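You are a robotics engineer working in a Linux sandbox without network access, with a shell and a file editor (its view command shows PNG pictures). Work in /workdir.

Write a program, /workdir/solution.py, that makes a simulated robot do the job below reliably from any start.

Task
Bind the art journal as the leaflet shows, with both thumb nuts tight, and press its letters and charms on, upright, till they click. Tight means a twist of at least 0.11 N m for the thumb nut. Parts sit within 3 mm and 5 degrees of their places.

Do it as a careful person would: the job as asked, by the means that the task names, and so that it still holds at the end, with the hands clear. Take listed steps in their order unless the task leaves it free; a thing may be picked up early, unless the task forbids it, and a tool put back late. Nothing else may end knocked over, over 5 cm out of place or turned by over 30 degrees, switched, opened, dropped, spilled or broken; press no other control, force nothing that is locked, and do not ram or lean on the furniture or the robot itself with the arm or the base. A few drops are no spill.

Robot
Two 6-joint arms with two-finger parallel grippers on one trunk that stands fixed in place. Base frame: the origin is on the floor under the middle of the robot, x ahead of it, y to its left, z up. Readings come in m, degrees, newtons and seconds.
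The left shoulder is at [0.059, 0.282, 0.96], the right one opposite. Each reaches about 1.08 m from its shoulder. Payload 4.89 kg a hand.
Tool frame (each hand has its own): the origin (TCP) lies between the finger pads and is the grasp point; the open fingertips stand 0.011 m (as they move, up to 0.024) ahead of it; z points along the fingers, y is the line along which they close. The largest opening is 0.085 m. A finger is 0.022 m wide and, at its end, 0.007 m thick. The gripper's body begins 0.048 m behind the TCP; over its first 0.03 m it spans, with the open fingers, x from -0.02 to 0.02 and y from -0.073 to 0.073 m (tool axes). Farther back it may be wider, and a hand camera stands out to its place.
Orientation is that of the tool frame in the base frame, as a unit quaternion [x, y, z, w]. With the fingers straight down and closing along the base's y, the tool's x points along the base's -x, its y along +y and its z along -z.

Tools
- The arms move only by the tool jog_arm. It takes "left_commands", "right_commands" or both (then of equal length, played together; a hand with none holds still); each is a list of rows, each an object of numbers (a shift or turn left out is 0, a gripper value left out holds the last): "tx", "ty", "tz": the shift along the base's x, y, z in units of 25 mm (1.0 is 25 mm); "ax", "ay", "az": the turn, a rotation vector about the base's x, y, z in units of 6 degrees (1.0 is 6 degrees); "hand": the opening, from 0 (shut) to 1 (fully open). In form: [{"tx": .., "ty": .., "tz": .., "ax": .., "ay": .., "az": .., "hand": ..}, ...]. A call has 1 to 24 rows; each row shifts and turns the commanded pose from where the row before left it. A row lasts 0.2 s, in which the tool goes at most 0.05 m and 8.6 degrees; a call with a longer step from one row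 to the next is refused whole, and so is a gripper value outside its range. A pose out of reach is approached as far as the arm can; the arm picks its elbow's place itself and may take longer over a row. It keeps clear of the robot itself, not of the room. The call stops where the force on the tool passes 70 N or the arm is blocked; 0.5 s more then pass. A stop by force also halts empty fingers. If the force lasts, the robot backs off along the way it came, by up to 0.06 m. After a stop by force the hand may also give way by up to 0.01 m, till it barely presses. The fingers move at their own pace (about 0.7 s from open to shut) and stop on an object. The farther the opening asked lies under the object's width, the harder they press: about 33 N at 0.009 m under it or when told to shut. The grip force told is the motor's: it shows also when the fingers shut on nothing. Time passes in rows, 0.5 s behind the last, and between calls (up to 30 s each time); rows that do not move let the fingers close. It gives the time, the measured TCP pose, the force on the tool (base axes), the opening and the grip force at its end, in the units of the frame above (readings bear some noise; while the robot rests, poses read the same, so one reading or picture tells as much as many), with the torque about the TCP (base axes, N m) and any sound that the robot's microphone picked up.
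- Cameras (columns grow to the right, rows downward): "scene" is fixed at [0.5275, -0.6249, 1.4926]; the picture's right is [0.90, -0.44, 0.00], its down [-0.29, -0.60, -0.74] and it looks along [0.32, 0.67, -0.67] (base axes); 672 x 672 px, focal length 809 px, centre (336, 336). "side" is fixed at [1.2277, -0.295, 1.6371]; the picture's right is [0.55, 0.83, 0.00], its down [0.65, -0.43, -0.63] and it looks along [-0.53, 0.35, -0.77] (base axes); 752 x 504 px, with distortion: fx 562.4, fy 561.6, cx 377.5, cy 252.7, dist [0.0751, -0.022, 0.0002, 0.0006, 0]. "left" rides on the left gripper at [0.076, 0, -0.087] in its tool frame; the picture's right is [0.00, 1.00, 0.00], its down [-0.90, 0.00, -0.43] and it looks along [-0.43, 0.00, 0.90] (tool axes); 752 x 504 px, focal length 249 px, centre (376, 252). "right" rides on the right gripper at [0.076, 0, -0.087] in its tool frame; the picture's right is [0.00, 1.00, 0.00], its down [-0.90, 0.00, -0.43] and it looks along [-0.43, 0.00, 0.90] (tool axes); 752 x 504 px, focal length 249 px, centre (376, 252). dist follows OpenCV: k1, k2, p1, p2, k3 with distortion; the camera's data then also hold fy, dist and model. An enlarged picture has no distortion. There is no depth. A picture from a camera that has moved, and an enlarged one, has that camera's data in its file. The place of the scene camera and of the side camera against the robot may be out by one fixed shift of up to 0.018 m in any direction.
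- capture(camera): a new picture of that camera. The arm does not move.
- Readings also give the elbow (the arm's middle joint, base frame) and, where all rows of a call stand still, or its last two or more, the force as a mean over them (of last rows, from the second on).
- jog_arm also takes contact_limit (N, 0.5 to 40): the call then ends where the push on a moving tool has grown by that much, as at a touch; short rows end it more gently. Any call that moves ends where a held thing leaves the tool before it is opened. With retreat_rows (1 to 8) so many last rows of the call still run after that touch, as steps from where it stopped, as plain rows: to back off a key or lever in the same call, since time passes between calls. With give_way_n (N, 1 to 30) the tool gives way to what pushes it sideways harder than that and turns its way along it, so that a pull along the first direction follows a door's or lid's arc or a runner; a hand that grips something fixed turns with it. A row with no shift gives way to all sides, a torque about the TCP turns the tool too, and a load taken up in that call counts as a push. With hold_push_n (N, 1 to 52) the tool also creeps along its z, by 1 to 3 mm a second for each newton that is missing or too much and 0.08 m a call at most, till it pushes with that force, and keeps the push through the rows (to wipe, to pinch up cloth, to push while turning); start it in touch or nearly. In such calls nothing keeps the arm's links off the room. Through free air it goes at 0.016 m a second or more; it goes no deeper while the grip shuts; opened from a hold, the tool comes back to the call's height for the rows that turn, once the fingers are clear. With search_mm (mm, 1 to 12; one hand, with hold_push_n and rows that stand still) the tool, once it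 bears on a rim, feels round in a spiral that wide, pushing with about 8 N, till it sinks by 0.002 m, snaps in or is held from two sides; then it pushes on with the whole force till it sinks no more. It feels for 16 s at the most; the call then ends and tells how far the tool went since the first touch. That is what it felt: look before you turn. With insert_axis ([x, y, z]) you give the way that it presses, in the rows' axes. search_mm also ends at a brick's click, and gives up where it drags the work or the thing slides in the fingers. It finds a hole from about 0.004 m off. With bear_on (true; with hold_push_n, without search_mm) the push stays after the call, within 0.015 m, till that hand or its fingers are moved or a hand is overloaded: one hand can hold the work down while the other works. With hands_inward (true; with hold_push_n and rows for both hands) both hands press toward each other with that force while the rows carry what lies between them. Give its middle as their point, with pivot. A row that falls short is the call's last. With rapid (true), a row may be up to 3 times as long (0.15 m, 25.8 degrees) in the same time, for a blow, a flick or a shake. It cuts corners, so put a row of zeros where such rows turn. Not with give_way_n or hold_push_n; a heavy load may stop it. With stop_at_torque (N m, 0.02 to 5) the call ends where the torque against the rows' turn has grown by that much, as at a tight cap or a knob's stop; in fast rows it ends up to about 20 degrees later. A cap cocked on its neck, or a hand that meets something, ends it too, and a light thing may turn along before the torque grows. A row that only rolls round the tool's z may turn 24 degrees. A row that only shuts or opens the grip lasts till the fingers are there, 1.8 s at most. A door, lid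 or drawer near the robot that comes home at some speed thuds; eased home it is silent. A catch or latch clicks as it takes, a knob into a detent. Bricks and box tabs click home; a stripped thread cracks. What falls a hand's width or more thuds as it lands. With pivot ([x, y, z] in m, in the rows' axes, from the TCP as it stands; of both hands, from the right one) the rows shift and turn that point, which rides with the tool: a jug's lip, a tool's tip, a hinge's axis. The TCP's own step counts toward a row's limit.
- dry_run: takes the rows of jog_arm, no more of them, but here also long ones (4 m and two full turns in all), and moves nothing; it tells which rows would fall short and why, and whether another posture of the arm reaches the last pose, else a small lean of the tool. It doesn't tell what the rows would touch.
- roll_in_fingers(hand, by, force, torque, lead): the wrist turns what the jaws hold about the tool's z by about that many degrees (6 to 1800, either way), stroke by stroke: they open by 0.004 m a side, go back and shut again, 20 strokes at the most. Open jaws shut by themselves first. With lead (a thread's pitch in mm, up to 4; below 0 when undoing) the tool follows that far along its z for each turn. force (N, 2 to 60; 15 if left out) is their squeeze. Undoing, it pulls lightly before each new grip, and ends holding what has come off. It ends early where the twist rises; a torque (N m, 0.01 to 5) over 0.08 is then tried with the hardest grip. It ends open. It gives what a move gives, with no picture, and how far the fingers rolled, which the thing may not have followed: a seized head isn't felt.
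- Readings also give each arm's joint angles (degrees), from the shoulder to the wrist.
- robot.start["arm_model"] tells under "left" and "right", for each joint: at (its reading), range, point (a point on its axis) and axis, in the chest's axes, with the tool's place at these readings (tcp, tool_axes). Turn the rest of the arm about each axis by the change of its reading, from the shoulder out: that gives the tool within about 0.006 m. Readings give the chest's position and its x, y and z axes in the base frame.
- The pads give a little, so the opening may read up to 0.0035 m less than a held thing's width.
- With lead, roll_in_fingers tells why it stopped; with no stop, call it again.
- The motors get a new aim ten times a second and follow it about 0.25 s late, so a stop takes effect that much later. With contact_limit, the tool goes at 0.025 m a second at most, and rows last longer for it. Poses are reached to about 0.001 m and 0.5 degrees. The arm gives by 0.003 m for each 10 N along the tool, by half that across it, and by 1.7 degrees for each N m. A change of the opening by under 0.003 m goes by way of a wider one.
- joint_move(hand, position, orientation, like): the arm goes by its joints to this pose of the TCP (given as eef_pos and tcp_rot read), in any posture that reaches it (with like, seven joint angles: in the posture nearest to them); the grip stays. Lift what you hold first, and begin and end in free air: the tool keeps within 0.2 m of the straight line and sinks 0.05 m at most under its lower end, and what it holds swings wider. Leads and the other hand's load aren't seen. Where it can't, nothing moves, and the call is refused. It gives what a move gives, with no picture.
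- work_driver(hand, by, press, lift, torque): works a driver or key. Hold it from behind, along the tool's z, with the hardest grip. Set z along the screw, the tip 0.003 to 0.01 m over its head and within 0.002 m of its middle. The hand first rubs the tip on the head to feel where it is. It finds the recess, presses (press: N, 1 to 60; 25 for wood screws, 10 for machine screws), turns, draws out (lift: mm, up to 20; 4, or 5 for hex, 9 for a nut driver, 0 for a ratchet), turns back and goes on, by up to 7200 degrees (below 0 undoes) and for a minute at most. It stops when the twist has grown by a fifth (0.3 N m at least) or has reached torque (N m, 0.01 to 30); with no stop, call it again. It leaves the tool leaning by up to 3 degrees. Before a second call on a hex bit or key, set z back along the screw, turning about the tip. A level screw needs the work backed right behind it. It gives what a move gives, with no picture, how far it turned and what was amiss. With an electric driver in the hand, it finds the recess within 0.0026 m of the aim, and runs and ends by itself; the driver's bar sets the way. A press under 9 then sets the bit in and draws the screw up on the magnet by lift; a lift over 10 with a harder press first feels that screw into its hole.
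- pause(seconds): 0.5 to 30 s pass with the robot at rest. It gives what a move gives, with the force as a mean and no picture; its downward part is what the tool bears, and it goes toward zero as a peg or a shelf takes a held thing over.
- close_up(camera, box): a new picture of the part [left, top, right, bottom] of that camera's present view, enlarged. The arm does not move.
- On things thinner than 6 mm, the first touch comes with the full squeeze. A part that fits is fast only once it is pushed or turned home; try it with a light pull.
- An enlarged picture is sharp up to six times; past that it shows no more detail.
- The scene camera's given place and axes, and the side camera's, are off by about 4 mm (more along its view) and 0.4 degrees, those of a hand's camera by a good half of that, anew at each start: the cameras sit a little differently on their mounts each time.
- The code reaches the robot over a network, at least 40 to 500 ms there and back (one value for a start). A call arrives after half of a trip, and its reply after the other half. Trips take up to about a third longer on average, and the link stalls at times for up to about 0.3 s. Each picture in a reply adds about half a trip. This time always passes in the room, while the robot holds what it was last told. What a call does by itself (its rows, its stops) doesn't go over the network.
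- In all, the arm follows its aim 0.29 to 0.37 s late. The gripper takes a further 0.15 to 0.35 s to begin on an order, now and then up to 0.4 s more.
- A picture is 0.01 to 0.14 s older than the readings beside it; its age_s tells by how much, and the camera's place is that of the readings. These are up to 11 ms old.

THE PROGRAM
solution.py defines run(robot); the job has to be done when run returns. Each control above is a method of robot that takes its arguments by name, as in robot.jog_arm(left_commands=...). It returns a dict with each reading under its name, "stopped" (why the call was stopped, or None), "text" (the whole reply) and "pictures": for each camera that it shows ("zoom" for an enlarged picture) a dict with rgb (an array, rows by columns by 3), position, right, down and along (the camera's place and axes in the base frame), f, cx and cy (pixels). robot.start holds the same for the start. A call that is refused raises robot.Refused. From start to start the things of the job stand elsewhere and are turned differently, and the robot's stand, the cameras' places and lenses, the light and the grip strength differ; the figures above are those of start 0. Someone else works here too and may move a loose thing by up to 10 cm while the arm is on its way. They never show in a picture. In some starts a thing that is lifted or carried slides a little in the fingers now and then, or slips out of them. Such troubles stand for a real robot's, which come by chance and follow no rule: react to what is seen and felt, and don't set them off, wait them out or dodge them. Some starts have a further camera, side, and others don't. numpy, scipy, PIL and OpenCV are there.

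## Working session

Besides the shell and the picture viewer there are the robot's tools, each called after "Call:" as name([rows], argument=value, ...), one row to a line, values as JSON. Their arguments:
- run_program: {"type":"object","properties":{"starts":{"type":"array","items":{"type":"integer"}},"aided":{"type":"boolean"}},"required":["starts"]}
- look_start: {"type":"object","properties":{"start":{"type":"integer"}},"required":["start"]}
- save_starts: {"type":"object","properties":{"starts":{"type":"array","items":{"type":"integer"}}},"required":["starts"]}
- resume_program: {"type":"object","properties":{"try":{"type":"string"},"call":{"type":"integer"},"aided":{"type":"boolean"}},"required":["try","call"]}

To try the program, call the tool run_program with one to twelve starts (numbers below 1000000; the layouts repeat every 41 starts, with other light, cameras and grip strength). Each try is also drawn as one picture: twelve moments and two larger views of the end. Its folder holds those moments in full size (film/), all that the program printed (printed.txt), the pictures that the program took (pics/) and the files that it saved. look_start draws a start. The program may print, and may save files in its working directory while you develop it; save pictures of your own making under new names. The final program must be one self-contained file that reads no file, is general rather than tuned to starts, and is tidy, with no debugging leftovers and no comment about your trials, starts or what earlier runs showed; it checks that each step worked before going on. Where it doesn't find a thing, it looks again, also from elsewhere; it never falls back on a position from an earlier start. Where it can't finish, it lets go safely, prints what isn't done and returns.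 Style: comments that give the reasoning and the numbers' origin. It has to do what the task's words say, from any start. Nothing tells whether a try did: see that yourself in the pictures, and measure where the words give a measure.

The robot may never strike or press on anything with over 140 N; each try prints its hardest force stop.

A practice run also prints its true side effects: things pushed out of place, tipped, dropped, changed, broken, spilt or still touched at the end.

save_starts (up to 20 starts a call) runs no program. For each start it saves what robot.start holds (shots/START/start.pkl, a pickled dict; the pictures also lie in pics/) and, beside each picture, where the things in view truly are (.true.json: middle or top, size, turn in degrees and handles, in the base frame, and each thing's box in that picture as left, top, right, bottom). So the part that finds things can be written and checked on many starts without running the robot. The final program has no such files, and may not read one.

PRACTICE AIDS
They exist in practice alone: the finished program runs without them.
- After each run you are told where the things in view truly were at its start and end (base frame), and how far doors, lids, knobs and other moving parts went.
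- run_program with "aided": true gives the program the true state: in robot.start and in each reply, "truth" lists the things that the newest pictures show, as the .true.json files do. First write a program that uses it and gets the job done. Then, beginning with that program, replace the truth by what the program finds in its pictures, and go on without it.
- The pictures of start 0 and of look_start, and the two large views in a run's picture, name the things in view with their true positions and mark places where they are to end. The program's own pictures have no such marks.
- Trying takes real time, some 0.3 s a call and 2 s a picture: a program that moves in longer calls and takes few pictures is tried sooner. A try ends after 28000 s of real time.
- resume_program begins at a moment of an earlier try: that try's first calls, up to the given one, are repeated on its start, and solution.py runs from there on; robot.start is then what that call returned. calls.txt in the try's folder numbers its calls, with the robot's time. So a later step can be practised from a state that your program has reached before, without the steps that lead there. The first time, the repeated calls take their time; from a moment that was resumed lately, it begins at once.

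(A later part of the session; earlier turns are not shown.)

```bash
cd /workdir; cat src/70_fitting.py
```

```text
# ======================================================================
# Putting a held part into its seat
# ======================================================================

def held(arm):
    """The load, with its pose in the base frame."""
    return arm.load.at(arm.pose @ arm.load.pose)


def from_the_side(arm):
    return arm.pose.R[2, 2] > -0.5


def measure_load(arm, bench, views):
    """Sees how the load sits in the fingers; it may have slid or turned
    between the pads. Gives how far (m) any of it is from where it was thought."""
    kind, before = arm.load.kind, held(arm)
    solids = bench.solids()
    scans = [Scan(view, solids) for view in views]
    pads = arm.load.pose.inverse() @ Pose(EZ * 0.015)
    # The hand's own picture hardly tells a shift along its line of sight.
    leeway = (3, 0.4, 0.7, 0.4, 1.5, 0.4) if all(view.arm is arm for view in views) else (4, 1, 4, 1, 5, 1)
    part = measure(kind, before.pose, scans, solids, leeway, pads)
    for spread in (1, 2, 4):
        starts = [before.pose @ pads @ Pose(np.array([x, 0, z]) * spread * MM, turn(EY, degrees)) @ pads.inverse()
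                  for x, z, degrees in itertools.product(range(-8, 9, 4), range(-4, 9, 4), range(-20 * spread, 21 * spread, 4))]
        for pose in climb(kind, scans, starts, 3 * spread, 0.4, np.array([1, 0.1, 1, 0.1, 1, 0.1]), pads)[:2]:
            other = measure(kind, pose, scans, solids, (4, 0.6, 4, 0.6, 5, 0.6), pads)
            if other.rank > part.rank + 0.06:
                part = other
        # Only a large part can have slid far and still be held.
        if part.support > 0.6 or not kind.long:
            break
    if part.support < (0.45 if kind.long else 0.3):
        raise Mishap(f"the {kind.name} does not show in the fingers", before.pose.p)
    # Its knurls make a nut seem up to 4 mm nearer than it is, so unless it has
    # plainly slid, the grasp tells more.
    if (kind is NUT and np.linalg.norm(part.pose.p - before.pose.p) < 4.5 * MM
            and angle_between(part.pose.R[:, 2], before.pose.R[:, 2]) < 6):
        return 0.0
    arm.load = part.at(arm.pose.inverse() @ part.pose)
    return np.linalg.norm(part.pose(kind.probes) - before.pose(kind.probes), axis=1).max()


def watch_load(arm, bench, closely):
    """Measures the load with the camera that sees it best; closely, with both."""
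    part, views = held(arm), []
    if closely or from_the_side(arm):
        beside = part.pose.p + bench.frame.R @ [-0.1, -0.17 * arm.side, 0.13] * (1.3 if part.kind in SHEETS else 1)
        eye = bench.at(*ABOVE_JOURNAL) if from_the_side(arm) else beside
        views.append(view_from(arm.other, bench, part.surroundings(0.012), eye))
    if closely or not from_the_side(arm):
        views.append(arm.look(part.surroundings(0.012)))
    return measure_load(arm, bench, views)


def hover_over(arm, bench, mouth, depth, closely):
    """Holds the load over the pose mouth, and makes sure that, as it now sits
    in the fingers, the hand can lower it from there by depth."""
    travel(arm, bench, mouth.shifted(6 * MM * EZ) @ arm.load.pose.inverse(), rest=2)
    if watch_load(arm, bench, closely) > 3 * MM and not closely and not from_the_side(arm):
        watch_load(arm, bench, True)
    tool = mouth.shifted(-depth * EZ) @ arm.load.pose.inverse()
    if arm.slack(tool) < 2 * MM or clearance(hand_spheres(round(arm.opening / MM)), [tool], bench.solids())[0] < 0:
        raise Mishap(f"the {arm.load.kind.name} has slid too far in the fingers", mouth.p)


def align(arm, pose, about, within):
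    """Brings the load to the pose. The arm's aim turns in half degrees, so
    straight moves then centre the point that matters."""
    arm.move(pose @ arm.load.pose.inverse(), step=0.02, rest=2)
    for _ in range(2):
        miss = (pose(about) - held(arm).pose(about)) * (1, 1, 0)
        if np.abs(miss).max() > within:
            arm.move(arm.pose.shifted(miss), rest=2)


def sunk(arm, mouth, about=np.zeros(3)):
    """How far the load is below the pose."""
    return (mouth(about) - held(arm).pose(about))[2]


def thread_on(arm, bench, mouth, depth, about=np.zeros(3)):
    """Lowers the load, by depth, onto the two posts, which it meets in the
    pose mouth. Their tips catch it from about a millimetre off. Where it
    stands on them instead, it looks again and then tries to each side."""
    sides = [(0, 0)] * 3 + [(1, 0), (-1, 0), (0, 1), (0, -1), (0, 0), (1, 1), (-1, -1), (1, -1), (-1, 1), (2, 0), (-2, 0)]
    for attempt, side in enumerate(sides):
        if side == (0, 0):
            hover_over(arm, bench, mouth, depth, closely=attempt > 1)
        align(arm, mouth.shifted(np.r_[side, 3] * MM), about, 0.62 * MM)
        arm.move(arm.pose.shifted(-(depth + 3 * MM) * EZ), step=0.003, limit=3.5)
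        if sunk(arm, mouth, about) > min(0.55 * depth, 4 * MM):
            return
        arm.move(arm.pose.shifted(EZ * (sunk(arm, mouth, about) + 6 * MM)), rest=1)
    raise Mishap(f"the {arm.load.kind.name} does not go onto the posts", mouth.p)


def feel_on(arm, bench, mouth, depth, force, is_on, closely=False):
    """Lowers the load onto a post or a stud, which it meets in the pose
    mouth. Unless is_on says that it went on, it feels round for the hole."""
    hover_over(arm, bench, mouth, depth, closely)
    align(arm, mouth.shifted(3 * MM * EZ), np.zeros(3), 0.8 * MM)
    arm.move(arm.pose.shifted(-(depth + 7 * MM) * EZ), step=0.003, limit=3)
    if not is_on():
        arm.jog([{}] * 2, hold_push_n=force, search_mm=3.5, insert_axis=[0, 0, -1])


def lower(arm, bench, opening, tool):
    """Goes down from the pose as far as the opened fingers will have room."""
    drops = np.arange(0, 60) * MM
    room = clearance(hand_spheres(round(opening / MM)), [tool.shifted(-drop * EZ) for drop in drops],
                     [solid for solid in bench.solids() if solid.name != "post"])
    arm.move(tool.shifted(-drops[max(0, np.argmax(np.r_[room, 0] < 2 * MM) - 1)] * EZ), step=0.005, limit=5)


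def pat(arm, bench, part, force=8):
    """Presses on a part's middle with the shut fingertips. Gives how much
    higher (m) it lies than its pose says."""
    top = part.pose([0, 0, part.kind.size[2] / 2])
    yaw = round(arm.unwound(arm.pose)[1] / 180) * 180 if part.kind.long else 0
    for lean in (0, 6, 12, 18, 24, 30):
        touch = fingertips_on(part.boxes(), top, turn(np.cross(EZ, unit(arm.shoulder - top)), lean) @ hand_axes(yaw))
        if arm.slack(touch.shifted(0.02 * EZ)) > 3 * MM:
            break
    travel(arm, bench, touch.shifted(0.012 * EZ), opening=0, rest=3)
    arm.move(touch.shifted(-4 * MM * EZ), step=0.005, limit=force)
    proud = (arm.pose.p - touch.p)[2]
    rise(arm, bench)
    return proud


def fell_into(bench, seated, height):
    """Whether a part like this one has by itself come to lie in its seat, or
    up to height over it. It then no longer counts as loose."""
    kind = seated.kind
    for part in bench.lying(kind):
        *aside, up = seated.pose.local(part.pose.p)
        askew = 0 if kind is NUT else wrapped(part.pose.yaw - seated.pose.yaw, 180 if kind.plain else 360)
        if np.abs(aside).max() < 3 * MM and -3 * MM < up < height and part.pose.tilt < 10 and abs(askew) < 4:
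            bench.loose.remove(part)
            return True
    return False


# ======================================================================
# Pages, cover, strips and bar
# ======================================================================

SPINE = np.array([0, POSTS[0][1], 0]) * MM
ABOVE_JOURNAL = (5, 35, 310)


def lay_aside(arm, bench):
    """Lays the held sheet on the stack, clear of the posts and jutting out at
    the front, where it can be gripped afresh. Gives that place."""
    kind = arm.load.kind
    place = bench.level(-32 * from_the_side(arm), -18, bench.stack_top + 8 + kind.size[2] / MM / 2)
    rise(arm, bench)
    travel(arm, bench, place.shifted(0.015 * EZ) @ arm.load.pose.inverse())
    arm.move(arm.pose.shifted(-0.025 * EZ), step=0.005, limit=3)
    arm.release(min(arm.opening + 12 * MM, FULL_OPENING))
    back_off(arm)
    return place.p


def bind_sheet(crew, bench, kind):
    """Threads a page or the cover onto the posts."""
    half = kind.size[2] / MM / 2
    top = bench.stack_top + (0 if kind is PAGES[0] else STRIP.size[2] / MM) + 2 * half
    sheet = Part(kind, bench.level(0, 0, top - half))
    if not fell_into(bench, sheet, 6 * MM):
        arm = fetch(crew, bench, kind, [sheet.pose])
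        thread_on(arm, bench, bench.level(0, 0, POST_TIP + half), 5 * MM, SPINE)
        # With its spine dipped it goes farther down the posts before the lower
        # finger meets the stack. It slides down the rest when it is let go.
        hinge = Pose(held(arm).pose(SPINE), bench.frame.R)
        opening = min(arm.opening + 8 * MM, FULL_OPENING)
        lower(arm, bench, opening, hinge @ Pose(R=turn(EX, -6 * from_the_side(arm))) @ hinge.inverse() @ arm.pose)
        arm.release(opening)
        back_off(arm)
        if not from_the_side(arm) or arm is crew.left:
            park(arm, bench)
        view, solids = view_from(crew.left, bench, sheet.surroundings(0.012), bench.at(*ABOVE_JOURNAL)), bench.solids()
        seen = measure(kind, sheet.pose, [Scan(view, solids)], solids, (2, 2, 4, 3, 1, 1))
        if seen.support < 0.45 or np.abs((seen.pose(SPINE) - sheet.pose(SPINE))[:2]).max() > 2.5 * MM:
            raise Mishap(f"the {kind.name} is not on the posts", sheet.pose.p)
    bench.fitted.append(sheet)
    bench.stack_top, bench.on_top = top, sheet.boxes()[1:]


def lay_strip(crew, bench, kind):
    """Threads a spacer strip or the spine bar onto the posts and pats it down."""
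    half = kind.size[2] / MM / 2
    strip = Part(kind, bench.level(0, POSTS[0][1], bench.stack_top + half))
    arm = crew.left
    if not fell_into(bench, strip, 6 * MM):
        seats = [bench.level(0, POSTS[0][1], POST_TIP - 8 + half, yaw) for yaw in (0, 180)]
        arm = fetch(crew, bench, kind, seats)
        opening = arm.opening + 6 * MM
        seat = serves(arm, bench, arm.load, arm.opening, seats) or seats[0]
        thread_on(arm, bench, seat.shifted(8 * MM * EZ), 7 * MM)
        lower(arm, bench, opening, arm.pose)
        # An end that stood on a post would by now have turned it in the fingers.
        watch_load(arm, bench, False)
        if abs(held(arm).pose.R[2, 0]) > math.sin(math.radians(4.5)):
            raise Mishap(f"the {kind.name} stands on a post", seat.p)
        arm.release(opening)
        arm.move(arm.pose.shifted(0.02 * EZ))
    # The height at which it bears also tells that the sheet under it lies flat.
    if abs(pat(arm, bench, strip)) > 2 * MM and abs(pat(arm, bench, strip, 20)) > 2 * MM:
        raise Mishap(f"the {kind.name} does not lie flat on the stack", strip.pose.p)
    bench.fitted.append(strip)
    bench.on_top += strip.boxes()


# ======================================================================
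# Thumb nuts
# ======================================================================

NUT_SINKS = 2.5 * MM    # how far a nut drops over a post's tip before its thread bears
FREE_RUN = 1750         # degrees that it is sure to run from there: it has 4.3 mm to go, 0.8 mm a turn
TIGHT = 0.2             # N m; the task asks for 0.11, and a reading may be 0.05 out
NUT_OPENING = 0.027


def seated_nut(bench, post):
    """Tightening presses the stack together by about a millimetre."""
    return Part(NUT, bench.level(*post, bench.stack_top + (BAR.size[2] + NUT.size[2] / 2) / MM - 1))


def swing(tool, axis, degrees, step):
    """Rows that turn the hand about the upright line through a point, and
    the pose in which they end."""
    count = max(1, math.ceil(abs(degrees) / step))
    places = [axis + turn(EZ, degrees * k / count) @ (tool.p - axis) for k in range(count + 1)]
    rows = [dict(zip(("tx", "ty", "tz", "az"), np.r_[(b - a) / ROW_SHIFT, degrees / count / ROW_TURN].tolist()))
            for a, b in zip(places, places[1:])]
    return rows, Pose(places[-1], turn(EZ, degrees) @ tool.R)


class Strokes:
    """The strokes with which a hand turns a nut on its post, from the yaw
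    first to the yaw last. Where the post is too far off for an upright hand,
    the hand leans and goes round on a cone."""

    def __init__(self, arm, bench, post):
        self.arm = arm
        # Fingertips that rubbed on the bar would feel like a tight nut.
        self.tip = bench.at(*post, bench.stack_top + BAR.size[2] / MM + 3.5)
        solids = [solid for solid in bench.solids() if np.linalg.norm((solid.pose.p - self.tip)[:2]) > 5 * MM]
        yaws = arm.unwound(Pose(self.tip, DOWN))[1] + np.arange(200, -201, -5)
        for self.lean, least in ((0, 150), (5, 170), (8, 150), (12, 130), (16, 110), (20, 90), (24, 70), (28, 40)):
            tools = [self.pose(yaw) for yaw in yaws]
            free = clearance(hand_spheres(round(NUT_OPENING / MM)), tools, solids) > 1.5 * MM
            free &= [arm.slack(tool) > 3 * MM and abs(arm.unwound(tool)[1] - yaw) < 5 for tool, yaw in zip(tools, yaws)]
            run = max((list(run) for ok, run in itertools.groupby(yaws, dict(zip(yaws, free)).get) if ok), key=len, default=[0])
            if run[0] - run[-1] >= least:
                # The last degrees are kept for trying the nut's twist.
                self.first, self.last = run[0], run[-1] + 5
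                return
        raise Trouble("a thumb nut is out of reach")

    @property
    def yaw(self):
        return self.arm.unwound(self.arm.pose)[1]

    @property
    def fast(self):
        return MOST_TURN if self.lean else MOST_ROLL

    def pose(self, yaw):
        """The tool on the nut, the fingertips' lower corner at the height of tip."""
        axes, raised = hand_axes(yaw, self.lean), PAD_HALF_WIDTH * math.sin(math.radians(self.lean))
        return Pose(self.tip + EZ * raised - axes[:, 2] * fingertip(NUT.size[0]), axes)

    def regrip(self, yaw):
        """Lets go, swings to the yaw and grips anew."""
        rows, end = swing(self.arm.pose, self.tip, yaw - self.yaw, self.fast)
        rows += self.arm.rows_through([self.pose(yaw)], 0.02, end)
        self.arm.jog([{"hand": NUT_OPENING / FULL_OPENING}] + rows + [{}, {"hand": 0}], give_way_n=30)
        if abs(self.arm.opening - NUT.size[0]) > 4 * MM:
            self.leave()
            raise Mishap("the thumb nut is not on its post", self.tip)

    def turn_to(self, yaw, step):
        """Tells whether the nut ran free. A light push follows the thread."""
        return self.arm.jog(swing(self.arm.pose, self.tip, yaw - self.yaw, step)[0], hold_push_n=2, stop_at_torque=TIGHT)

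    def resists(self):
        """Winds the wrist up by degrees; tells whether the nut holds the twist."""
        for _ in range(5):
            self.arm.jog(swing(self.arm.pose, self.tip, -1.5, MOST_TURN)[0] + [{}, {}], give_way_n=30)
            if abs(self.arm.reading("wrist_torque")[2]) > TIGHT:
                return True
        return False

    def leave(self):
        self.arm.grip(NUT_OPENING)
        self.arm.move(self.arm.pose.shifted(0.03 * EZ))


def tighten(crew, bench, post, free_run=0):
    """Turns a nut down till it holds the twist; slowly after its free run."""
    arm = crew.left
    strokes = Strokes(arm, bench, post)
    start = strokes.pose(np.clip(strokes.yaw, strokes.last, strokes.first))
    park(crew.right, bench)
    if np.linalg.norm(arm.pose.p - start.p) > 0.02:
        travel(arm, bench, start.shifted(0.025 * EZ), NUT_OPENING, rest=2)
    arm.move(start, step=0.01, limit=6)
    turned = 0
    while turned < 1.7 * FREE_RUN:
        strokes.regrip(strokes.first)
        if turned >= free_run and strokes.resists():
            return strokes.leave()
        slow = turned + strokes.first - strokes.last > free_run
        ran = strokes.turn_to(strokes.last, MOST_TURN if slow else strokes.fast)
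        turned += max(strokes.first - strokes.yaw, 30)
        if not ran and strokes.resists():
            return strokes.leave()
    strokes.leave()
    raise Mishap("the thumb nut does not get tight", strokes.tip)


def screw_nut(crew, bench, post):
    """Sets a thumb nut on the post and screws it down."""
    nut, free_run = seated_nut(bench, post), 0
    if not fell_into(bench, nut, 7 * MM):
        seats = [bench.level(*post, POST_TIP + NUT.size[2] / MM / 2, yaw) for yaw in range(0, 360, 15)]
        arm = fetch(crew, bench, NUT, seats)
        mouth = serves(arm, bench, arm.load, arm.opening, seats) or seats[0]
        feel_on(arm, bench, mouth, NUT_SINKS, 8, lambda: sunk(arm, mouth) > 0.7 * NUT_SINKS)
        if sunk(arm, mouth) > 2.2 * NUT_SINKS:
            raise Mishap("the thumb nut misses the post", mouth.p)
        # From here on it is never pulled: a thread that had caught would lift
        # the journal out of the jig. A short turn under a light push starts it.
        turns = [swing(arm.pose, nut.pose.p, degrees, MOST_TURN) for degrees in (-40, -25, -10)]
        arm.jog(next((rows for rows, end in turns if arm.slack(end) > 2 * MM), [{}]), hold_push_n=3)
        arm.release(NUT_OPENING)
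        free_run = FREE_RUN
    tighten(crew, bench, post, free_run)
    if pat(crew.left, bench, nut) > 2.2 * MM:
        raise Trouble("a thumb nut jams before it is down on the bar")
    bench.fitted.append(nut)
    bench.on_top += nut.boxes()


# ======================================================================
# Letters and charms
# ======================================================================

STUD_HEIGHT = 4 * MM


def journal_views(crew, bench):
    park(crew.right, bench)
    points = Part(COVER, bench.level(0, 0, bench.stack_top)).surroundings(0.015)
    return [view_from(crew.left, bench, points, bench.at(*eye)) for eye in ((-20, 60, 290), (-120, -60, 260))]


def fitted_cover(bench):
    return next(part for part in bench.fitted if part.kind is COVER)


def measure_cover(crew, bench):
    """Finds the cover's true pose; its holes leave it some play on the posts."""
    cover = fitted_cover(bench)
    solids = [solid for solid in bench.solids() if solid.name not in (COVER.name, "stack")]
    fit = fit_edges(COVER.edges, cover.pose, journal_views(crew, bench), (2, 1.3, 0.9, 0.7), (1, 1, 0.3, 0.3, 0.3, 1), solids)
    if fit.support > 0.4:
        cover.pose = fit.pose


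def press_ornament(crew, bench, kind, x, y):
    """Presses a letter or a charm onto its stud till it clicks."""
    ornament = Part(kind, fitted_cover(bench).pose @ Pose([x * MM, y * MM, (COVER.size[2] + kind.size[2]) / 2]))
    if fell_into(bench, ornament, 3 * MM):
        if pat(crew.left, bench, ornament, 18) > 1.5 * MM:
            raise Mishap(f"the {kind.name} does not go home", ornament.pose.p)
    else:
        arm = fetch(crew, bench, kind, [ornament.pose])
        mouth, clicks = ornament.pose.shifted(STUD_HEIGHT * EZ), crew.clicks
        for attempt in range(4):
            feel_on(arm, bench, mouth, STUD_HEIGHT, 12, lambda: crew.clicks > clicks, closely=attempt > 0)
            if crew.clicks == clicks and sunk(arm, mouth) > 0.4 * STUD_HEIGHT:
                arm.jog([{}] * 6, hold_push_n=20)
            # What is down on the cover is not pulled at, lest the journal come along.
            if crew.clicks > clicks or sunk(arm, mouth) > 0.75 * STUD_HEIGHT:
                arm.release(arm.opening + 5 * MM)
                back_off(arm, 0.03)
                break
            arm.move(arm.pose.shifted(0.015 * EZ))
        if crew.clicks == clicks:
            raise Mishap(f"the {kind.name} does not click on", mouth.p)
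    bench.fitted.append(ornament)
    bench.on_top += ornament.boxes()


def inspect(crew, bench):
    """A last look that every letter and charm sits upright in its place."""
    views = journal_views(crew, bench)
    for part in bench.fitted[-len(ORNAMENTS):]:
        solids = [solid for solid in bench.solids() if np.linalg.norm(solid.pose.p - part.pose.p) > 5 * MM]
        seen = measure(part.kind, part.pose, [Scan(view, solids) for view in views], solids)
        off = np.abs(seen.pose.offset_from(part.pose))
        if seen.merit < 0.15 or off[:3].max() > 3 * MM or off[5] > math.radians(5):
            raise Trouble(f"the {part.kind.name} does not show in its place")
```

```bash
cd /workdir; for s in 149 150 151 153; do echo == $s; grep -n -B7 "refused" runs/023_start$s/log.txt | head -12 | sed 's/ T\[[^]]*\]//g' | cut -c1-210; done; cat exp/full.py | head -90
```

```text
== 149
68-  401.9   touch r p[  50.2 -116.7   23.7] F[-0.2, 0.4, 1.0] w0.0/10.7 short [ 0.4 -0.1 -3.5]
69-  406.1  slid to [ -61.8 -116.8   14.3]
70-  422.3  search_sheet green page [45, 46, 47] ['green page [ -61.2 -112.8   14. ] y-2.6 t168.9 s0.60 m0.56 | err[-0.2 -0.2  2. ] ty180 tt169[[1.0, -0.0, -0.0], [-0.0, -0.98, -0.19], [-0.0, 0.19, -0.98]]']
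71-  422.3  stock views [45, 46, 47] missing []
72-  422.3 pick green page [ -61.2 -112.8   14. ] y-2.6 t168.9 s0.60 m0.56 | err[-0.2 -0.2  2. ] ty180 tt169 -> r D c3 yaw85 lean93 o14 in[-30.5  -2.   65.5]
73-  439.1  confirm 47 green page [ -61.2 -112.8   14. ] y-2.6 t168.9 s0.60 m0.56 | err[-0.2 -0.2  2. ] ty180 tt169
74-  446.0 picked r p[-133.  -123.5   39. ] F[-0.2, -0.1, 0.0] w6.3/20.2
75:  446.0  MISHAP a move was refused (row 3 steps farther than a row can; nothing moved) [-133.  -123.5   39. ] view 47 l p[-378.7  439.5  269.4] F[0.3, 0.2, 1.1] w85.4/0.0 r p[-133.  -123.5   39. ] F[-0.2, -0
76:  450.6 MISHAP a move was refused (row 2 steps farther than a row can; nothing moved) [-132.8 -123.   110.1] view 47 l p[-378.7  439.5  269.4] F[-1.1, 0.8, -0.2] w85.4/0.1 r p[-132.8 -123.   110.1] F[0.4, -0
77:  450.6 MISHAP a move was refused (row 2 steps farther than a row can; nothing moved) [-132.8 -123.   110.1] view 47 l p[-378.7  439.5  269.4] F[-1.1, 0.8, -0.2] w85.4/0.1 r p[-132.8 -123.   110.1] F[0.4, -0
78:  450.6 MISHAP a move was refused (row 2 steps farther than a row can; nothing moved) [-132.8 -123.   110.1] view 47 l p[-378.7  439.5  269.4] F[-1.1, 0.8, -0.2] w85.4/0.1 r p[-132.8 -123.   110.1] F[0.4, -0
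79:  450.6 MISHAP a move was refused (row 2 steps farther than a row can; nothing moved) [-132.8 -123.   110.1] view 47 l p[-378.7  439.5  269.4] F[-1.1, 0.8, -0.2] w85.4/0.1 r p[-132.8 -123.   110.1] F[0.4, -0
== 150
30-  165.2 search_sheet pink page [27, 28, 29] []
31-  165.2 stock views [27, 28, 29] missing ['pink page']
32-  182.4 search_sheet pink page [30, 31, 32] ['pink page [ -23.3 -226.1   70.3] y-0.3 t113.4 s0.58 m0.30 | err[-0.3 -2.   1.2] ty180 tt113[[1.0, 0.0, 0.0], [0.0, -0.4, 0.92], [0.0, -0.92, -0.4]]']
33-  182.4 stock views [30, 31, 32] missing []
34-  182.4 pick pink page [ -23.3 -226.1   70.3] y-0.3 t113.4 s0.58 m0.30 | err[-0.3 -2.   1.2] ty180 tt113 -> r D c2 yaw18 lean76 o22 in[-30.5  -2.   65.5]
35-  193.9  confirm 32 pink page [ -23.3 -226.1   70.3] y-0.3 t113.4 s0.58 m0.30 | err[-0.3 -2.   1.2] ty180 tt113
36-  202.5 picked r p[ -95.5 -228.1  199.6] F[-0.2, -0.2, 0.5] w6.4/39.2
37:  202.5  MISHAP a move was refused (row 1 steps farther than a row can; nothing moved) [ -95.5 -228.1  199.6] view 32 l p[-328.8  438.6  270.1] F[0.1, 0.4, 0.7] w85.2/0.0 r p[ -95.5 -228.1  199.6] F[-0.2, -0
38:  202.5 MISHAP a move was refused (row 2 steps farther than a row can; nothing moved) [ -95.5 -228.1  199.6] view 32 l p[-328.8  438.6  270.1] F[0.1, 0.4, 0.7] w85.2/0.0 r p[ -95.5 -228.1  199.6] F[-0.2, -0.
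39:  202.5 MISHAP a move was refused (row 2 steps farther than a row can; nothing moved) [ -95.5 -228.1  199.6] view 32 l p[-328.8  438.6  270.1] F[0.1, 0.4, 0.7] w85.2/0.0 r p[ -95.5 -228.1  199.6] F[-0.2, -0.
40:  202.5 MISHAP a move was refused (row 2 steps farther than a row can; nothing moved) [ -95.5 -228.1  199.6] view 32 l p[-328.8  438.6  270.1] F[0.1, 0.4, 0.7] w85.2/0.0 r p[ -95.5 -228.1  199.6] F[-0.2, -0.
41:  202.5 MISHAP a move was refused (row 2 steps farther than a row can; nothing moved) [ -95.5 -228.1  199.6] view 32 l p[-328.8  438.6  270.1] F[0.1, 0.4, 0.7] w85.2/0.0 r p[ -95.5 -228.1  199.6] F[-0.2, -0.
== 151
179-  869.4  slide green page [ -29.6 -106.2   27.9] y0.2 t172.4 s0.61 m0.43 | err[ 0.3 -0.2  2. ] ty179 tt172
180-  896.3  slid to [ -49.6 -106.3   27.8]
181-  905.1  search_sheet green page [116, 117, 118] ['green page [ -49.7 -108.1   28.2] y1.1 t172.4 s0.55 m0.61 | err[ 0.2 -0.1  2.4] ty181 tt172[[1.0, 0.01, -0.0], [0.01, -0.99, 0.13], [-0.0, -0.13, -0.99]]']
182-  905.1  stock views [116, 117, 118] missing []
183-  905.1 pick green page [ -49.7 -108.1   28.2] y1.1 t172.4 s0.55 m0.61 | err[ 0.2 -0.1  2.4] ty181 tt172 -> r D c0 yaw68 lean88 o22 in[ 9.8 -2.  77.1]
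184-  920.4  confirm 118 green page [ -49.7 -108.1   28.2] y1.1 t172.4 s0.55 m0.61 | err[ 0.2 -0.1  2.4] ty181 tt172
185-  926.8 picked r p[-122.2  -77.8   56.1] F[-0.4, -0.3, 0.8] w6.2/20.8
186:  926.8  MISHAP a move was refused (row 4 steps farther than a row can; nothing moved) [-122.2  -77.8   56.1] view 118 l p[-378.6  339.9  270.5] F[-0.6, 0.1, 0.1] w85.1/0.0 r p[-122.2  -77.8   56.1] F[-0.4,
187:  930.5 MISHAP a move was refused (row 5 steps farther than a row can; nothing moved) [-122.2  -77.9  108.5] view 118 l p[-378.6  339.9  270.5] F[0.2, -0.9, 0.1] w85.1/0.1 r p[-122.2  -77.9  108.5] F[-0.3, 
188:  932.7 MISHAP a move was refused (row 5 steps farther than a row can; nothing moved) [-122.4  -77.9  109.4] view 118 l p[-378.6  339.9  270.6] F[-0.3, 0.4, 0.0] w85.1/0.0 r p[-122.4  -77.9  109.4] F[-0.1, 
189:  932.7 MISHAP a move was refused (row 5 steps farther than a row can; nothing moved) [-122.4  -77.9  109.4] view 118 l p[-378.6  339.9  270.6] F[-0.3, 0.4, 0.0] w85.1/0.0 r p[-122.4  -77.9  109.4] F[-0.1, 
190:  932.7 MISHAP a move was refused (row 5 steps farther than a row can; nothing moved) [-122.4  -77.9  109.4] view 118 l p[-378.6  339.9  270.6] F[-0.3, 0.4, 0.0] w85.1/0.0 r p[-122.4  -77.9  109.4] F[-0.1, 
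== 153
135-  656.1 search_sheet green page [127, 128, 129] ['green page [ -42.6 -100.6   22.2] y1.5 t157.2 s0.52 m0.35 | err[ 0.3 -0.7  2. ] ty180 tt157[[1.0, 0.01, -0.01], [0.01, -0.92, 0.39], [-0.0, -0.39, -0.92]]']
136-  656.1 stock views [127, 128, 129] missing []
137-  656.1     letter D [-99.7  10.    5. ] y-58.9 t0.0 s0.89 m0.39 | err[ -71.8 -150.2   -0.2] ty0 tt0
138-  656.1     spine bar [ 4.  84.8  7.6] y12.6 t4.0 s0.87 m0.63 | err[-0.1 -0.3 -0.6] ty13 tt4
139-  656.1 pick green page [ -42.6 -100.6   22.2] y1.5 t157.2 s0.52 m0.35 | err[ 0.3 -0.7  2. ] ty180 tt157 -> r D c0 yaw54 lean84 o22 in[ 9.8 -2.  77.1]
140-  671.7  confirm 129 green page [ -42.6 -100.6   22.2] y1.5 t157.2 s0.52 m0.35 | err[ 0.3 -0.7  2. ] ty180 tt157
141-  678.4 picked r p[-114.3  -71.1   57.4] F[0.7, -0.1, -1.2] w6.5/39.1
142:  678.4  MISHAP a move was refused (row 5 steps farther than a row can; nothing moved) [-114.3  -71.1   57.4] view 129 l p[-277.7  389.5  269.6] F[-0.3, -0.2, 0.9] w85.3/0.1 r p[-114.3  -71.1   57.4] F[0.7,
143:  683.1 MISHAP a move was refused (row 4 steps farther than a row can; nothing moved) [-114.5  -71.1  126.8] view 129 l p[-277.6  389.5  269.6] F[0.1, 1.1, -0.3] w85.3/0.0 r p[-114.5  -71.1  126.8] F[0.3, -
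144:  685.3 MISHAP a move was refused (row 4 steps farther than a row can; nothing moved) [-114.5  -71.   127.8] view 129 l p[-277.7  389.5  269.6] F[-0.4, -0.3, 0.7] w85.3/0.1 r p[-114.5  -71.   127.8] F[0.4, 
145:  687.6 MISHAP a move was refused (row 4 steps farther than a row can; nothing moved) [-114.5  -71.   127.8] view 129 l p[-277.7  389.5  269.6] F[0.0, -0.3, -1.1] w85.3/0.0 r p[-114.5  -71.   127.8] F[-0.2,
146:  689.9 MISHAP a move was refused (row 4 steps farther than a row can; nothing moved) [-114.5  -71.   127.8] view 129 l p[-277.7  389.5  269.6] F[0.7, 0.1, 0.3] w85.3/0.1 r p[-114.5  -71.   127.8] F[-0.5, 0
import spy
def run(robot): spy.spied(robot)
```

```bash
cd /workdir; for s in 149 157 155; do echo == $s; grep -n -B4 "did not come up\|do not get round" runs/023_start$s/log.txt | grep -v "search_sheet\|stock views\|confirm" | head -14 | sed 's/ T\[[^]]*\]//g; s/\[\[.*//; s/ view [0-9]* l p/ l p/' | cut -c1-230; done; sed -n '/^def sheet_kind/,/^SHEETS/p' src/45_kinds.py; grep -n "overlap\|relief" src/4*.py | head -20
```

```text
== 149
112-  570.5 ===== bind_sheet ['purple page'] real 984
113-  570.5 pick purple page [   0.4 -294.5   54.2] y0.1 t90.1 s0.47 m0.36 | err[ 0.5 -2.8  0.2] ty180 tt92 -> r D c0 yaw0 lean74 o22 in[ 9.8 -2.  77.1]
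115-  596.9  touch r p[ -76.5 -293.4   87.3] F[1.7, -1.1, 0.6] w22.2/0.6 short [ 5.4  0.5 -2.7]
116:  598.6  MISHAP the fingers do not get round the purple page [   0.4 -294.5   54.2] l p[-378.8  439.6  269.4] F[0.4, 0.1, 0.4] w85.4/0.1 r p[-120.  -293.5   99. ] F[-0.5, -0.5, 0.7] w22.0/0.0
--
139-  631.0 pick purple page [  66.5 -441.5   33. ] y-8.0 t153.2 s0.86 m0.29 | err[  66.6 -150.7  -21. ] ty180 tt92 -> r D c12 yaw87 lean100 o22 in[-5.  -2.  75.3]
141-  648.4  touch r p[ -17.6 -479.8   12.4] F[-0.3, -1.1, 0.3] w21.7/0.0 short [17.1  8.1  3.3]
142:  650.2  MISHAP the fingers do not get round the purple page [  66.5 -441.5   33. ] l p[-378.3  440.7  270.2] F[0.3, -0.1, 0.2] w85.4/0.0 r p[ -59.8 -496.1    4.4] F[0.8, -0.1, -0.3] w21.7/0.0
--
147-  679.7 pick purple page [  -0.  -293.3   53.8] y-0.2 t92.3 s0.82 m0.31 | err[ 0.1 -2.6 -0.2] ty180 tt92 -> r D c1 yaw2 lean74 o22 in[-13.2  -2.   70.5]
149-  691.0  touch r p[-115.2 -291.8   73.8] F[-1.2, -1.4, 1.3] w22.8/0.7 short [ 43.8   1.  -13.5]
150:  692.7  MISHAP the fingers do not get round the purple page [  -0.  -293.3   53.8] l p[-378.3  440.7  270.1] F[0.1, -0.5, 0.9] w85.4/0.0 r p[-158.4 -290.6   85. ] F[0.6, 0.6, 0.5] w22.2/0.2
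--
205- 1032.4 pick front cover [   7.7 -127.1   22.6] y-11.6 t12.4 s0.85 m0.60 | err[-0.3 -0.4 -2.3] ty-12 tt12 -> r D c33 yaw-11 lean18 o20 in[ 4.7 12.  28.1]
== 157
98-  440.4      spine bar [35.5 73.8  3.5] y178.6 t0.0 s0.86 m0.69 | err[ 0.4 -0.5 -0.3] ty179 tt0
99-  440.4 pick spine bar [35.5 73.8  3.5] y178.6 t0.0 s0.86 m0.69 | err[ 0.4 -0.5 -0.3] ty179 tt0 -> l restage c118 yaw-1 lean10 o23 in[60.   0.  12.4]
101-  447.9  touch l p[87.1 72.6 60. ] F[0.0, 0.1, 0.7] w22.6/0.0 short [  5.6   0.1 -33.8]
102:  449.3  MISHAP the fingers do not get round the spine bar [35.9 74.2  3.5] l p[ 79.4  72.2 103.8] F[-0.9, 0.7, -0.4] w22.6/0.0 r p[-377.6 -559.9  270.1] F[1.1, 0.7, -0.3] w85.4/0.0
--
140-  592.3     spine bar [-19.7 479.7  -5.5] y-0.2 t0.0 s0.94 m0.55 | err[-0.1 -0.6 -0.3] ty180 tt0
141-  592.3 pick pink page [  -7.6 -228.    67.1] y-0.0 t114.9 s0.51 m0.37 | err[-0.6 18.7 12.3] ty180 tt92 -> r D c3 yaw19 lean75 o14 in[-30.5  -2.   65.5]
143-  604.1  touch r p[ -86.8 -227.8   57.6] F[1.2, 2.6, -1.2] w14.1/0.0 short [ 7.8 -3.1 -1.6]
144:  605.6  MISHAP the fingers do not get round the pink page [  -7.6 -228.    67.1] l p[-377.4  341.6  269.2] F[-0.4, -0.7, -0.3] w85.2/0.0 r p[-130.6 -222.7   69. ] F[0.5, 0.6, -0.4] w14.1/0.0
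--
283- 1229.7     thumb nut [-68.1 -93.4   6.4] y74.6 t0.0 s0.79 m0.71 | err[-0.2  0.3 -0.4] ty198 tt0
284- 1229.7 pick front cover [   6.1 -209.1   55. ] y0.1 t91.9 s0.83 m0.44 | err[-9.9 -2.4  0.1] ty180 tt92 -> r D c1 yaw1 lean74 o22 in[-16.3   0.   81. ]
286- 1246.9  touch r p[-120.  -211.1   84.5] F[-1.5, -5.9, 4.7] w25.6/3.0 short [ 43.8   2.4 -22.6]
287: 1249.2  MISHAP the fingers do not get round the front cover [   6.1 -209.1   55. ] l p[-378.1  340.3  271. ] F[-0.5, 0.5, 0.0] w84.7/0.0 r p[-162.9 -209.9   94.7] F[-0.1, 0.9, -0.1] w21.7/0.0
== 155
86-  406.1 MISHAP a move was refused (row 3 steps farther than a row can; nothing moved) [ -93.9 -313.3  139.4] l p[-279.2  389.9  270.8] F[-0.3, -0.3, -0.5] w85.1/0.0 r p[ -93.9 -313.3  139.4] F[0.4, 0.1, -0.5] w6.3/21.6
87-  406.1 ===== bind_sheet ['purple page'] real 682
88-  406.1 pick purple page [   0.1 -294.3   54. ] y-0.0 t91.4 s0.80 m0.44 | err[-0.2 -2.5 -0.1] ty180 tt92 -> r D c0 yaw1 lean74 o22 in[ 9.8 -2.  77.1]
90:  426.9  MISHAP the purple page did not come up with the jaws [   0.1 -294.3   54. ] l p[-279.2  389.9  270.8] F[-0.2, 0.7, 0.0] w85.1/0.0 r p[-114.  -292.2   99. ] F[0.1, 0.3, -0.6] w22.3/0.1
--
95-  449.2 pick purple page [   0.  -294.1   53.8] y-0.0 t91.8 s0.67 m0.31 | err[-0.3 -2.2 -0.3] ty180 tt92 -> r D c1 yaw1 lean74 o22 in[-13.2  -2.   70.5]
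97-  457.7  touch r p[-115.1 -293.8   78.5] F[0.7, -2.8, 0.9] w22.9/1.7 short [ 43.8   1.8 -18.2]
98:  459.3  MISHAP the fingers do not get round the purple page [   0.  -294.1   53.8] l p[-279.2  389.9  270.8] F[0.2, -0.1, 0.3] w85.1/0.0 r p[-159.4 -291.6   89.2] F[-0.3, 0.0, 0.1] w22.5/0.0
--
109-  512.1 pick purple page [ -32.1 -341.8   27.8] y-0.2 t0.3 s0.71 m0.51 | err[-0.4  0.1 -2.3] ty0 tt0 -> r D c32 yaw-0 lean0 o85 in[ 0.   7.  14.7]
111:  529.7  MISHAP the purple page did not come up with the jaws [ -32.1 -341.8   27.8] l p[-279.2  389.9  270.8] F[0.0, -0.9, 0.3] w85.1/0.1 r p[ -31.5 -349.    90.7] F[0.9, 0.4, -0.4] w84.9/0.2
114-  537.8 pick purple page [ -31.9 -337.    28.2] y-0.2 t0.2 s0.75 m0.50 | err[-0.2 -0.1 -1.9] ty0 tt0 -> l D c14 yaw-90 lean90 o14 in[-0.  -2.  72.3]
116:  558.9  MISHAP the purple page did not come up with the jaws [ -31.9 -337.    28.2] l p[-148.9 -336.8   30.9] F[-0.3, 0.6, 0.0] w13.8/0.1 r p[-278.1 -510.1  271.2] F[-0.6, 0.6, -0.6] w84.9/0.0
119-  572.3 pick purple page [  -1.  -337.1   28.1] y-0.2 t0.1 s0.74 m0.47 | err[-0.3 -0.2 -2. ] ty0 tt0 -> r D c32 yaw-0 lean0 o85 in[ 0.   7.  14.7]
src/45_kinds.py:33:        self.relief = []      # boxes, in its frame, of what stands on its face
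src/45_kinds.py:40:            # Shapes of one colour that overlap have no line between them.
src/45_kinds.py:99:    def __init__(self, name, colour, height, paper, relief, overlap):
src/45_kinds.py:102:        for x, y, *size in relief:
src/45_kinds.py:104:            self.relief.append(Box(Pose(np.array([x, y, height / 2 + 2]) * MM), np.r_[size, 4] * MM, name))
src/45_kinds.py:106:        self.overlap = overlap * MM     # how far the fingers reach onto it
src/48_finder.py:161:def overlap(kind, scans, places, axes):
src/48_finder.py:237:            Box(self.pose @ box.pose, 2 * box.half, box.name) for box in self.kind.relief]
```

```bash
cd /workdir; cat src/40_bench.py | sed -n 1,130p; sed -n '/^def page/,/^SMALL_KINDS/p' src/45_kinds.py | head -60
```

```text
# ======================================================================
# The bench: the mat with its jig, rack and rails, and the leaflet
# ======================================================================
# All sizes are in mm, measured in calibrated pictures. The bench frame has
# its origin on the mat under the journal's middle; x points to the journal's
# head and y to its spine.

PAGE_SIZE = np.array([150, 108])
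POSTS = np.array([(-40, 44), (40, 44)])
POST_TIP = 83.5
BACK_COVER_TOP = 34.0
TABLE_TOP = -9.0
TABLE_FRONT = -126.0
MAT_SIZE = np.array([208, 820])
SLOTS = -159.0 - 45 * np.arange(6)
LEAFLET_FOOT, LEAFLET_LEAN = 114.5, 16.0

JIG_EDGES = Edges().prism(rectangle(*PAGE_SIZE), 30, BACK_COVER_TOP, 4, creases=False)
JIG_EDGES.prism(rectangle(160, 118), 0, 30, 6, creases=False)
for post in POSTS:
    JIG_EDGES.prism(ellipse(5, 5, 16) + post, 38, 72, 1.5, creases=False)


class Bench:
    """Where the bench stands, and the solids that stand on it now."""

    def __init__(self, frame):
        self.frame = frame
        self.stack_top = BACK_COVER_TOP     # the face of the last sheet bound
        self.on_top = []                    # boxes of what lies on that face
        self.loose = []                     # parts in known places, yet to be fitted
        self.fitted = []
        self.failed_grasps = []             # tool poses
        self.doubted = []                   # places where a hand did not see its part
        self.rack_unseen = True

    def at(self, x, y, z):
        return self.frame(np.array([x, y, z]) * MM)

    def place_of(self, point):
        return self.frame.local(point) / MM

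    def box(self, x, y, z, name):
        """A box from its three ranges."""
        ranges = np.array([x, y, z], float) * MM
        return Box(self.frame @ Pose(ranges.mean(1)), ranges[:, 1] - ranges[:, 0], name)

    def ground(self):
        return [self.box((TABLE_FRONT, 600), (-450, 1000), (-45, TABLE_TOP), "table"),
                self.box(*np.outer(MAT_SIZE / 2, (-1, 1)), (-20, 0), "mat")]

    def jig(self):
        # The journal has some play in the jig, and so have the sheets on the posts.
        return [self.box((-80, 80), (-59, 59), (0, 30), "jig"),
                self.box((-77.5, 77.5), (-56, 56), (30, self.stack_top), "stack")] + [
            self.box((x - 2.5, x + 2.5), (y - 2.5, y + 2.5), (30, POST_TIP), "post") for x, y in POSTS] + self.on_top

    def fixtures(self):
        lean = turn(EY, LEAFLET_LEAN)
        leaflet = self.frame @ Pose(np.array([LEAFLET_FOOT, -35, TABLE_TOP]) * MM, lean) @ Pose([0.03, 0, 0.145])
        solids = [Box(leaflet, [0.06, 0.425, 0.30], "leaflet")]
        solids += [self.box((-100, 100), (y - 4, y + 4), (0, 8), "rail") for y in (265, 385)]
        solids += [self.box((x - 4, x + 4), (92, 120), (0, 8), "rest") for x in (-60, 60)]
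        solids += [self.box((-62, 62), (y - 7, y + 9), (0, 24), "slot") for y in SLOTS]
        if self.rack_unseen:
            solids += [self.box((-75, 75), (y - 3, y + 6), (0, 108), "sheet") for y in SLOTS]
        return solids + self.jig()

    def solids(self, *without):
        return self.ground() + self.fixtures() + [box for part in self.loose if part not in without for box in part.boxes()]

    def lying(self, kind):
        return [part for part in self.loose if part.kind is kind]

    def missing(self, kind):
        """How many parts of the kind are in no known place."""
        return kind.count - sum(part.kind is kind for part in self.loose + self.fitted)

    def level(self, x, y, z, yaw=0):
        """A level pose at this place."""
        return Pose(self.at(x, y, z), self.frame.R @ turn(EZ, yaw))

    def spots(self):
        """Points at which a part's middle may be: just over some surface."""
        ranges = np.arange(TABLE_FRONT, 220, 5), np.arange(-450, 600, 5), np.arange(-6, 96, 6)
        spots = self.frame(np.stack(np.meshgrid(*ranges), -1).reshape(-1, 3) * MM)
        gaps = {solid: solid.distance(spots) for solid in self.ground() + self.fixtures()}
        bearing = [gaps[solid] for solid in gaps if solid.name in ("table", "mat", "stack")]
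        return spots[(np.min(list(gaps.values()), axis=0) > MM) & (np.min(bearing, axis=0) < 22 * MM)]


def spot_jig(view):
    """Finds the black back cover in its light wooden frame. Gives the bench
    frame, to within a centimetre or two, or None."""
    pixel = 2.5
    # Patches (x, y, length, width) that must be dark, and that must be light.
    dark = [(x, y, 40, 30) for x in (-48, 0, 48) for y in (-32, 0)] + [(0, 32, 130, 30)]
    light = [(x, y, 5, 50) for x in (-78, 78) for y in (-25, 25)]
    light += [(x, y, 70, 5) for x in (-35, 35) for y in (-57, 57)]
    shown = np.stack(np.meshgrid(*(np.arange(0, n, 4) for n in view.rgb.shape[1::-1])), axis=-1)
    fingers = np.isfinite(hands_met_at(view, view.rays(shown))).astype(np.uint8)
    fingers = cv2.dilate(cv2.resize(fingers, view.rgb.shape[1::-1]), np.ones((25, 25)))
    best = (0.15, None)
    for height, yaw in itertools.product(np.arange(0.72, view.pose.p[2] - 0.22, 0.02), range(-24, 25, 6)):
        plane = Pose([view.pose.p[0] + 0.3, view.pose.p[1], height], turn(EZ, yaw))
        image, points = plan_view(view, plane, (-0.3, 0.35), (-0.4, 0.4), pixel * MM)
        pixels = view.project(points)
        level = np.log(image[..., 0].astype(np.float32) + 20)
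        level[~view.holds(pixels) | (sample(fingers, pixels) > 0)] = np.log(np.median(view.rgb) + 20)

        def means(image, patches):
            blurred = {size: cv2.blur(image, (round(size[1] / pixel), round(size[0] / pixel)))
                       for size in {patch[2:] for patch in patches}}
            return [np.roll(blurred[patch[2:]], (-round(patch[0] / pixel), -round(patch[1] / pixel)), (0, 1))
                    for patch in patches]

        match = np.min(means(cv2.dilate(level, None), light), axis=0) - np.max(means(level, dark), axis=0)
        spot = np.unravel_index(np.argmax(match), match.shape)
        if match[spot] > best[0]:
            best = match[spot], Pose(points[spot] - EZ * BACK_COVER_TOP * MM, plane.R)
    return best[1]


def fit_jig(frame, views):
    """The bench frame, from the jig's outline and its posts."""
    leeway = (30, 30, 30, 0.01, 0.01, 10)
    frame = fit_edges(JIG_EDGES, frame, views, (16, 12, 8, 6, 4, 3), leeway).pose
    # The block hides its own far edges; it is taken smaller to spare the near ones.
    core = Bench(frame).box((-77, 77), (-56, 56), (0, 27), "jig")
    return fit_edges(JIG_EDGES, frame, views, (2, 1.5, 1, 0.7, 0.7), leeway, [core])
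```

```bash
cd /workdir; ls runs/023_start155 | head; awk '$0 ~ /^ *[0-9]+/' runs/023_start155/calls.txt | sed -n 1,3p | cut -c1-250; grep -n " 52[0-9]\.[0-9]" runs/023_start155/calls.txt | cut -c1-260 | head; sed -n 93,125p src/45_kinds.py; sed -n '/^def hand_spheres/,/^def /p' src/35_shapes.py; cat tools/spy.py | sed -n 1,200p | grep -n "touch\|grip" 
```

```text
V.pkl
calls.txt
film
film.png
log.txt
pics
printed.txt
solution.py
1 1.9 s jog_arm
2 4.1 s jog_arm
3 4.3 s close_up
219:219 520.8 s jog_arm
220:220 523.5 s jog_arm
221:221 525.9 s jog_arm
222:222 528.0 s jog_arm
223:223 529.7 s jog_arm


class Sheet(Kind):
    """A page or the front cover, with holes along its spine. What it bears on
    its face is given as boxes (x, y, length, width), all 4 mm high."""

    def __init__(self, name, colour, height, paper, relief, overlap):
        super().__init__(name, rectangle(*PAGE_SIZE), height, colour, prints=[(paper, PAPER)],
                         holes=[disc(*post, 6.5) for post in POSTS], lined=False)
        for x, y, *size in relief:
            self.edges.prism(rectangle(*size) + (x, y), height / 2, height / 2 + 4, 4, creases=False)
            self.relief.append(Box(Pose(np.array([x, y, height / 2 + 2]) * MM), np.r_[size, 4] * MM, name))
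        self.edge_share = len(self.edges.facing(USUAL_SIGHT)[0]) / len(self.edges.table)
        self.overlap = overlap * MM     # how far the fingers reach onto it

    def lookalikes(self, pose):
        return [pose @ Pose(R=turn(EX, flip) @ turn(EZ, yaw)) for flip in (0, 180) for yaw in (0, 180)]


def bands(*rows):
    """Book spines, each with its label."""
    return [(rectangle(*size) + (x, (left + right) / 2), ink) for x, left, right, colour in rows
            for size, ink in (((3.5, left - right), colour), ((1.3, 10), WHITE))]


def heart_print():
    t = np.linspace(0, 2 * math.pi, 28, endpoint=False)
    up = 13 * np.cos(t) - 5 * np.cos(2 * t) - 2 * np.cos(3 * t) - np.cos(4 * t)
    return np.c_[up + 2.7, 16 * np.sin(t) ** 3] * 0.475


D_PRINT = [(np.array([(6.9, 6.5), (5.8, 5), (-5.6, 5), (-7, 6.6), (-7.1, -0.9), (-6.2, -3.7), (-4.6, -5.3), (-2.2, -6.2),
                      (0, -6.4), (3, -6.1), (5, -4.9), (6.2, -3.4), (6.9, -1)]), WHITE),
def hand_spheres(opening_mm):
    """The hand as spheres (x, y, z, radius) in the tool frame, measured in
    pictures that the other hand took of it."""
    half, tip = opening_mm / 2, fingertip(opening_mm * MM) / MM
    bend = 0.8 * (1 - opening_mm / 85)
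    knuckle = (30.6 + 31.5 * math.cos(bend) + 3.8 * math.sin(bend),
               -83 + 31.5 * math.sin(bend) - 3.8 * math.cos(bend))
    joint = (half + 25.6, tip - 50)
    links = [  # from (y, z), to (y, z), half width in x, radius
        ((half + 3.5, tip - 3.5), (half + 3.5, tip - 35), 11, 3.5),      # pad
        ((half + 0.5, tip - 0.5), (half + 6.5, tip - 0.5), 11, 0.5),     # its end
        ((half + 9.5, tip - 10), (half + 9.5, tip - 38), 9, 4),          # its back
        ((half + 8, tip - 44), joint, 13.5, 6),
        ((half + 8, tip - 44), (12.7, -77), 19.5, 6),
        (joint, knuckle, 13.5, 7)]
    spheres = []
    for start, end, width, radius in links:
        gap = max(1.3 * radius, 3)
        for y, z in np.linspace(start, end, math.ceil(math.dist(start, end) / gap) + 1):
            for x in np.linspace(radius - width, width - radius, math.ceil(2 * (width - radius) / gap) + 1):
                spheres += [(x, y, z, radius), (x, -y, z, radius)]
    spheres += [(0, y, -68, 20) for y in (-18, 0, 18)]                   # palm
    spheres += [(0, 0, z, 43) for z in range(-112, -300, -25)]           # body, wrist
    spheres += [(-47, 0, -97, 22), (-47, 0, -120, 22)]                   # connector
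    spheres += [(86, 0, -99, 22), (58, 0, -113, 12)]                     # camera
    return np.array(spheres) * MM


def clearance(spheres, poses, solids):
19:def st(arm): return f"{arm.name[0]} p{place(arm.pose.p)} F{arm.reading('contact_force')} T{arm.reading('wrist_torque')} w{arm.opening*1000:.1f}/{arm.reading('gripper_force')}"
80:        if k.get('limit') and not r: L('touch',st(arm),'short',((poses[-1].p-arm.pose.p)*1000).round(1))
```

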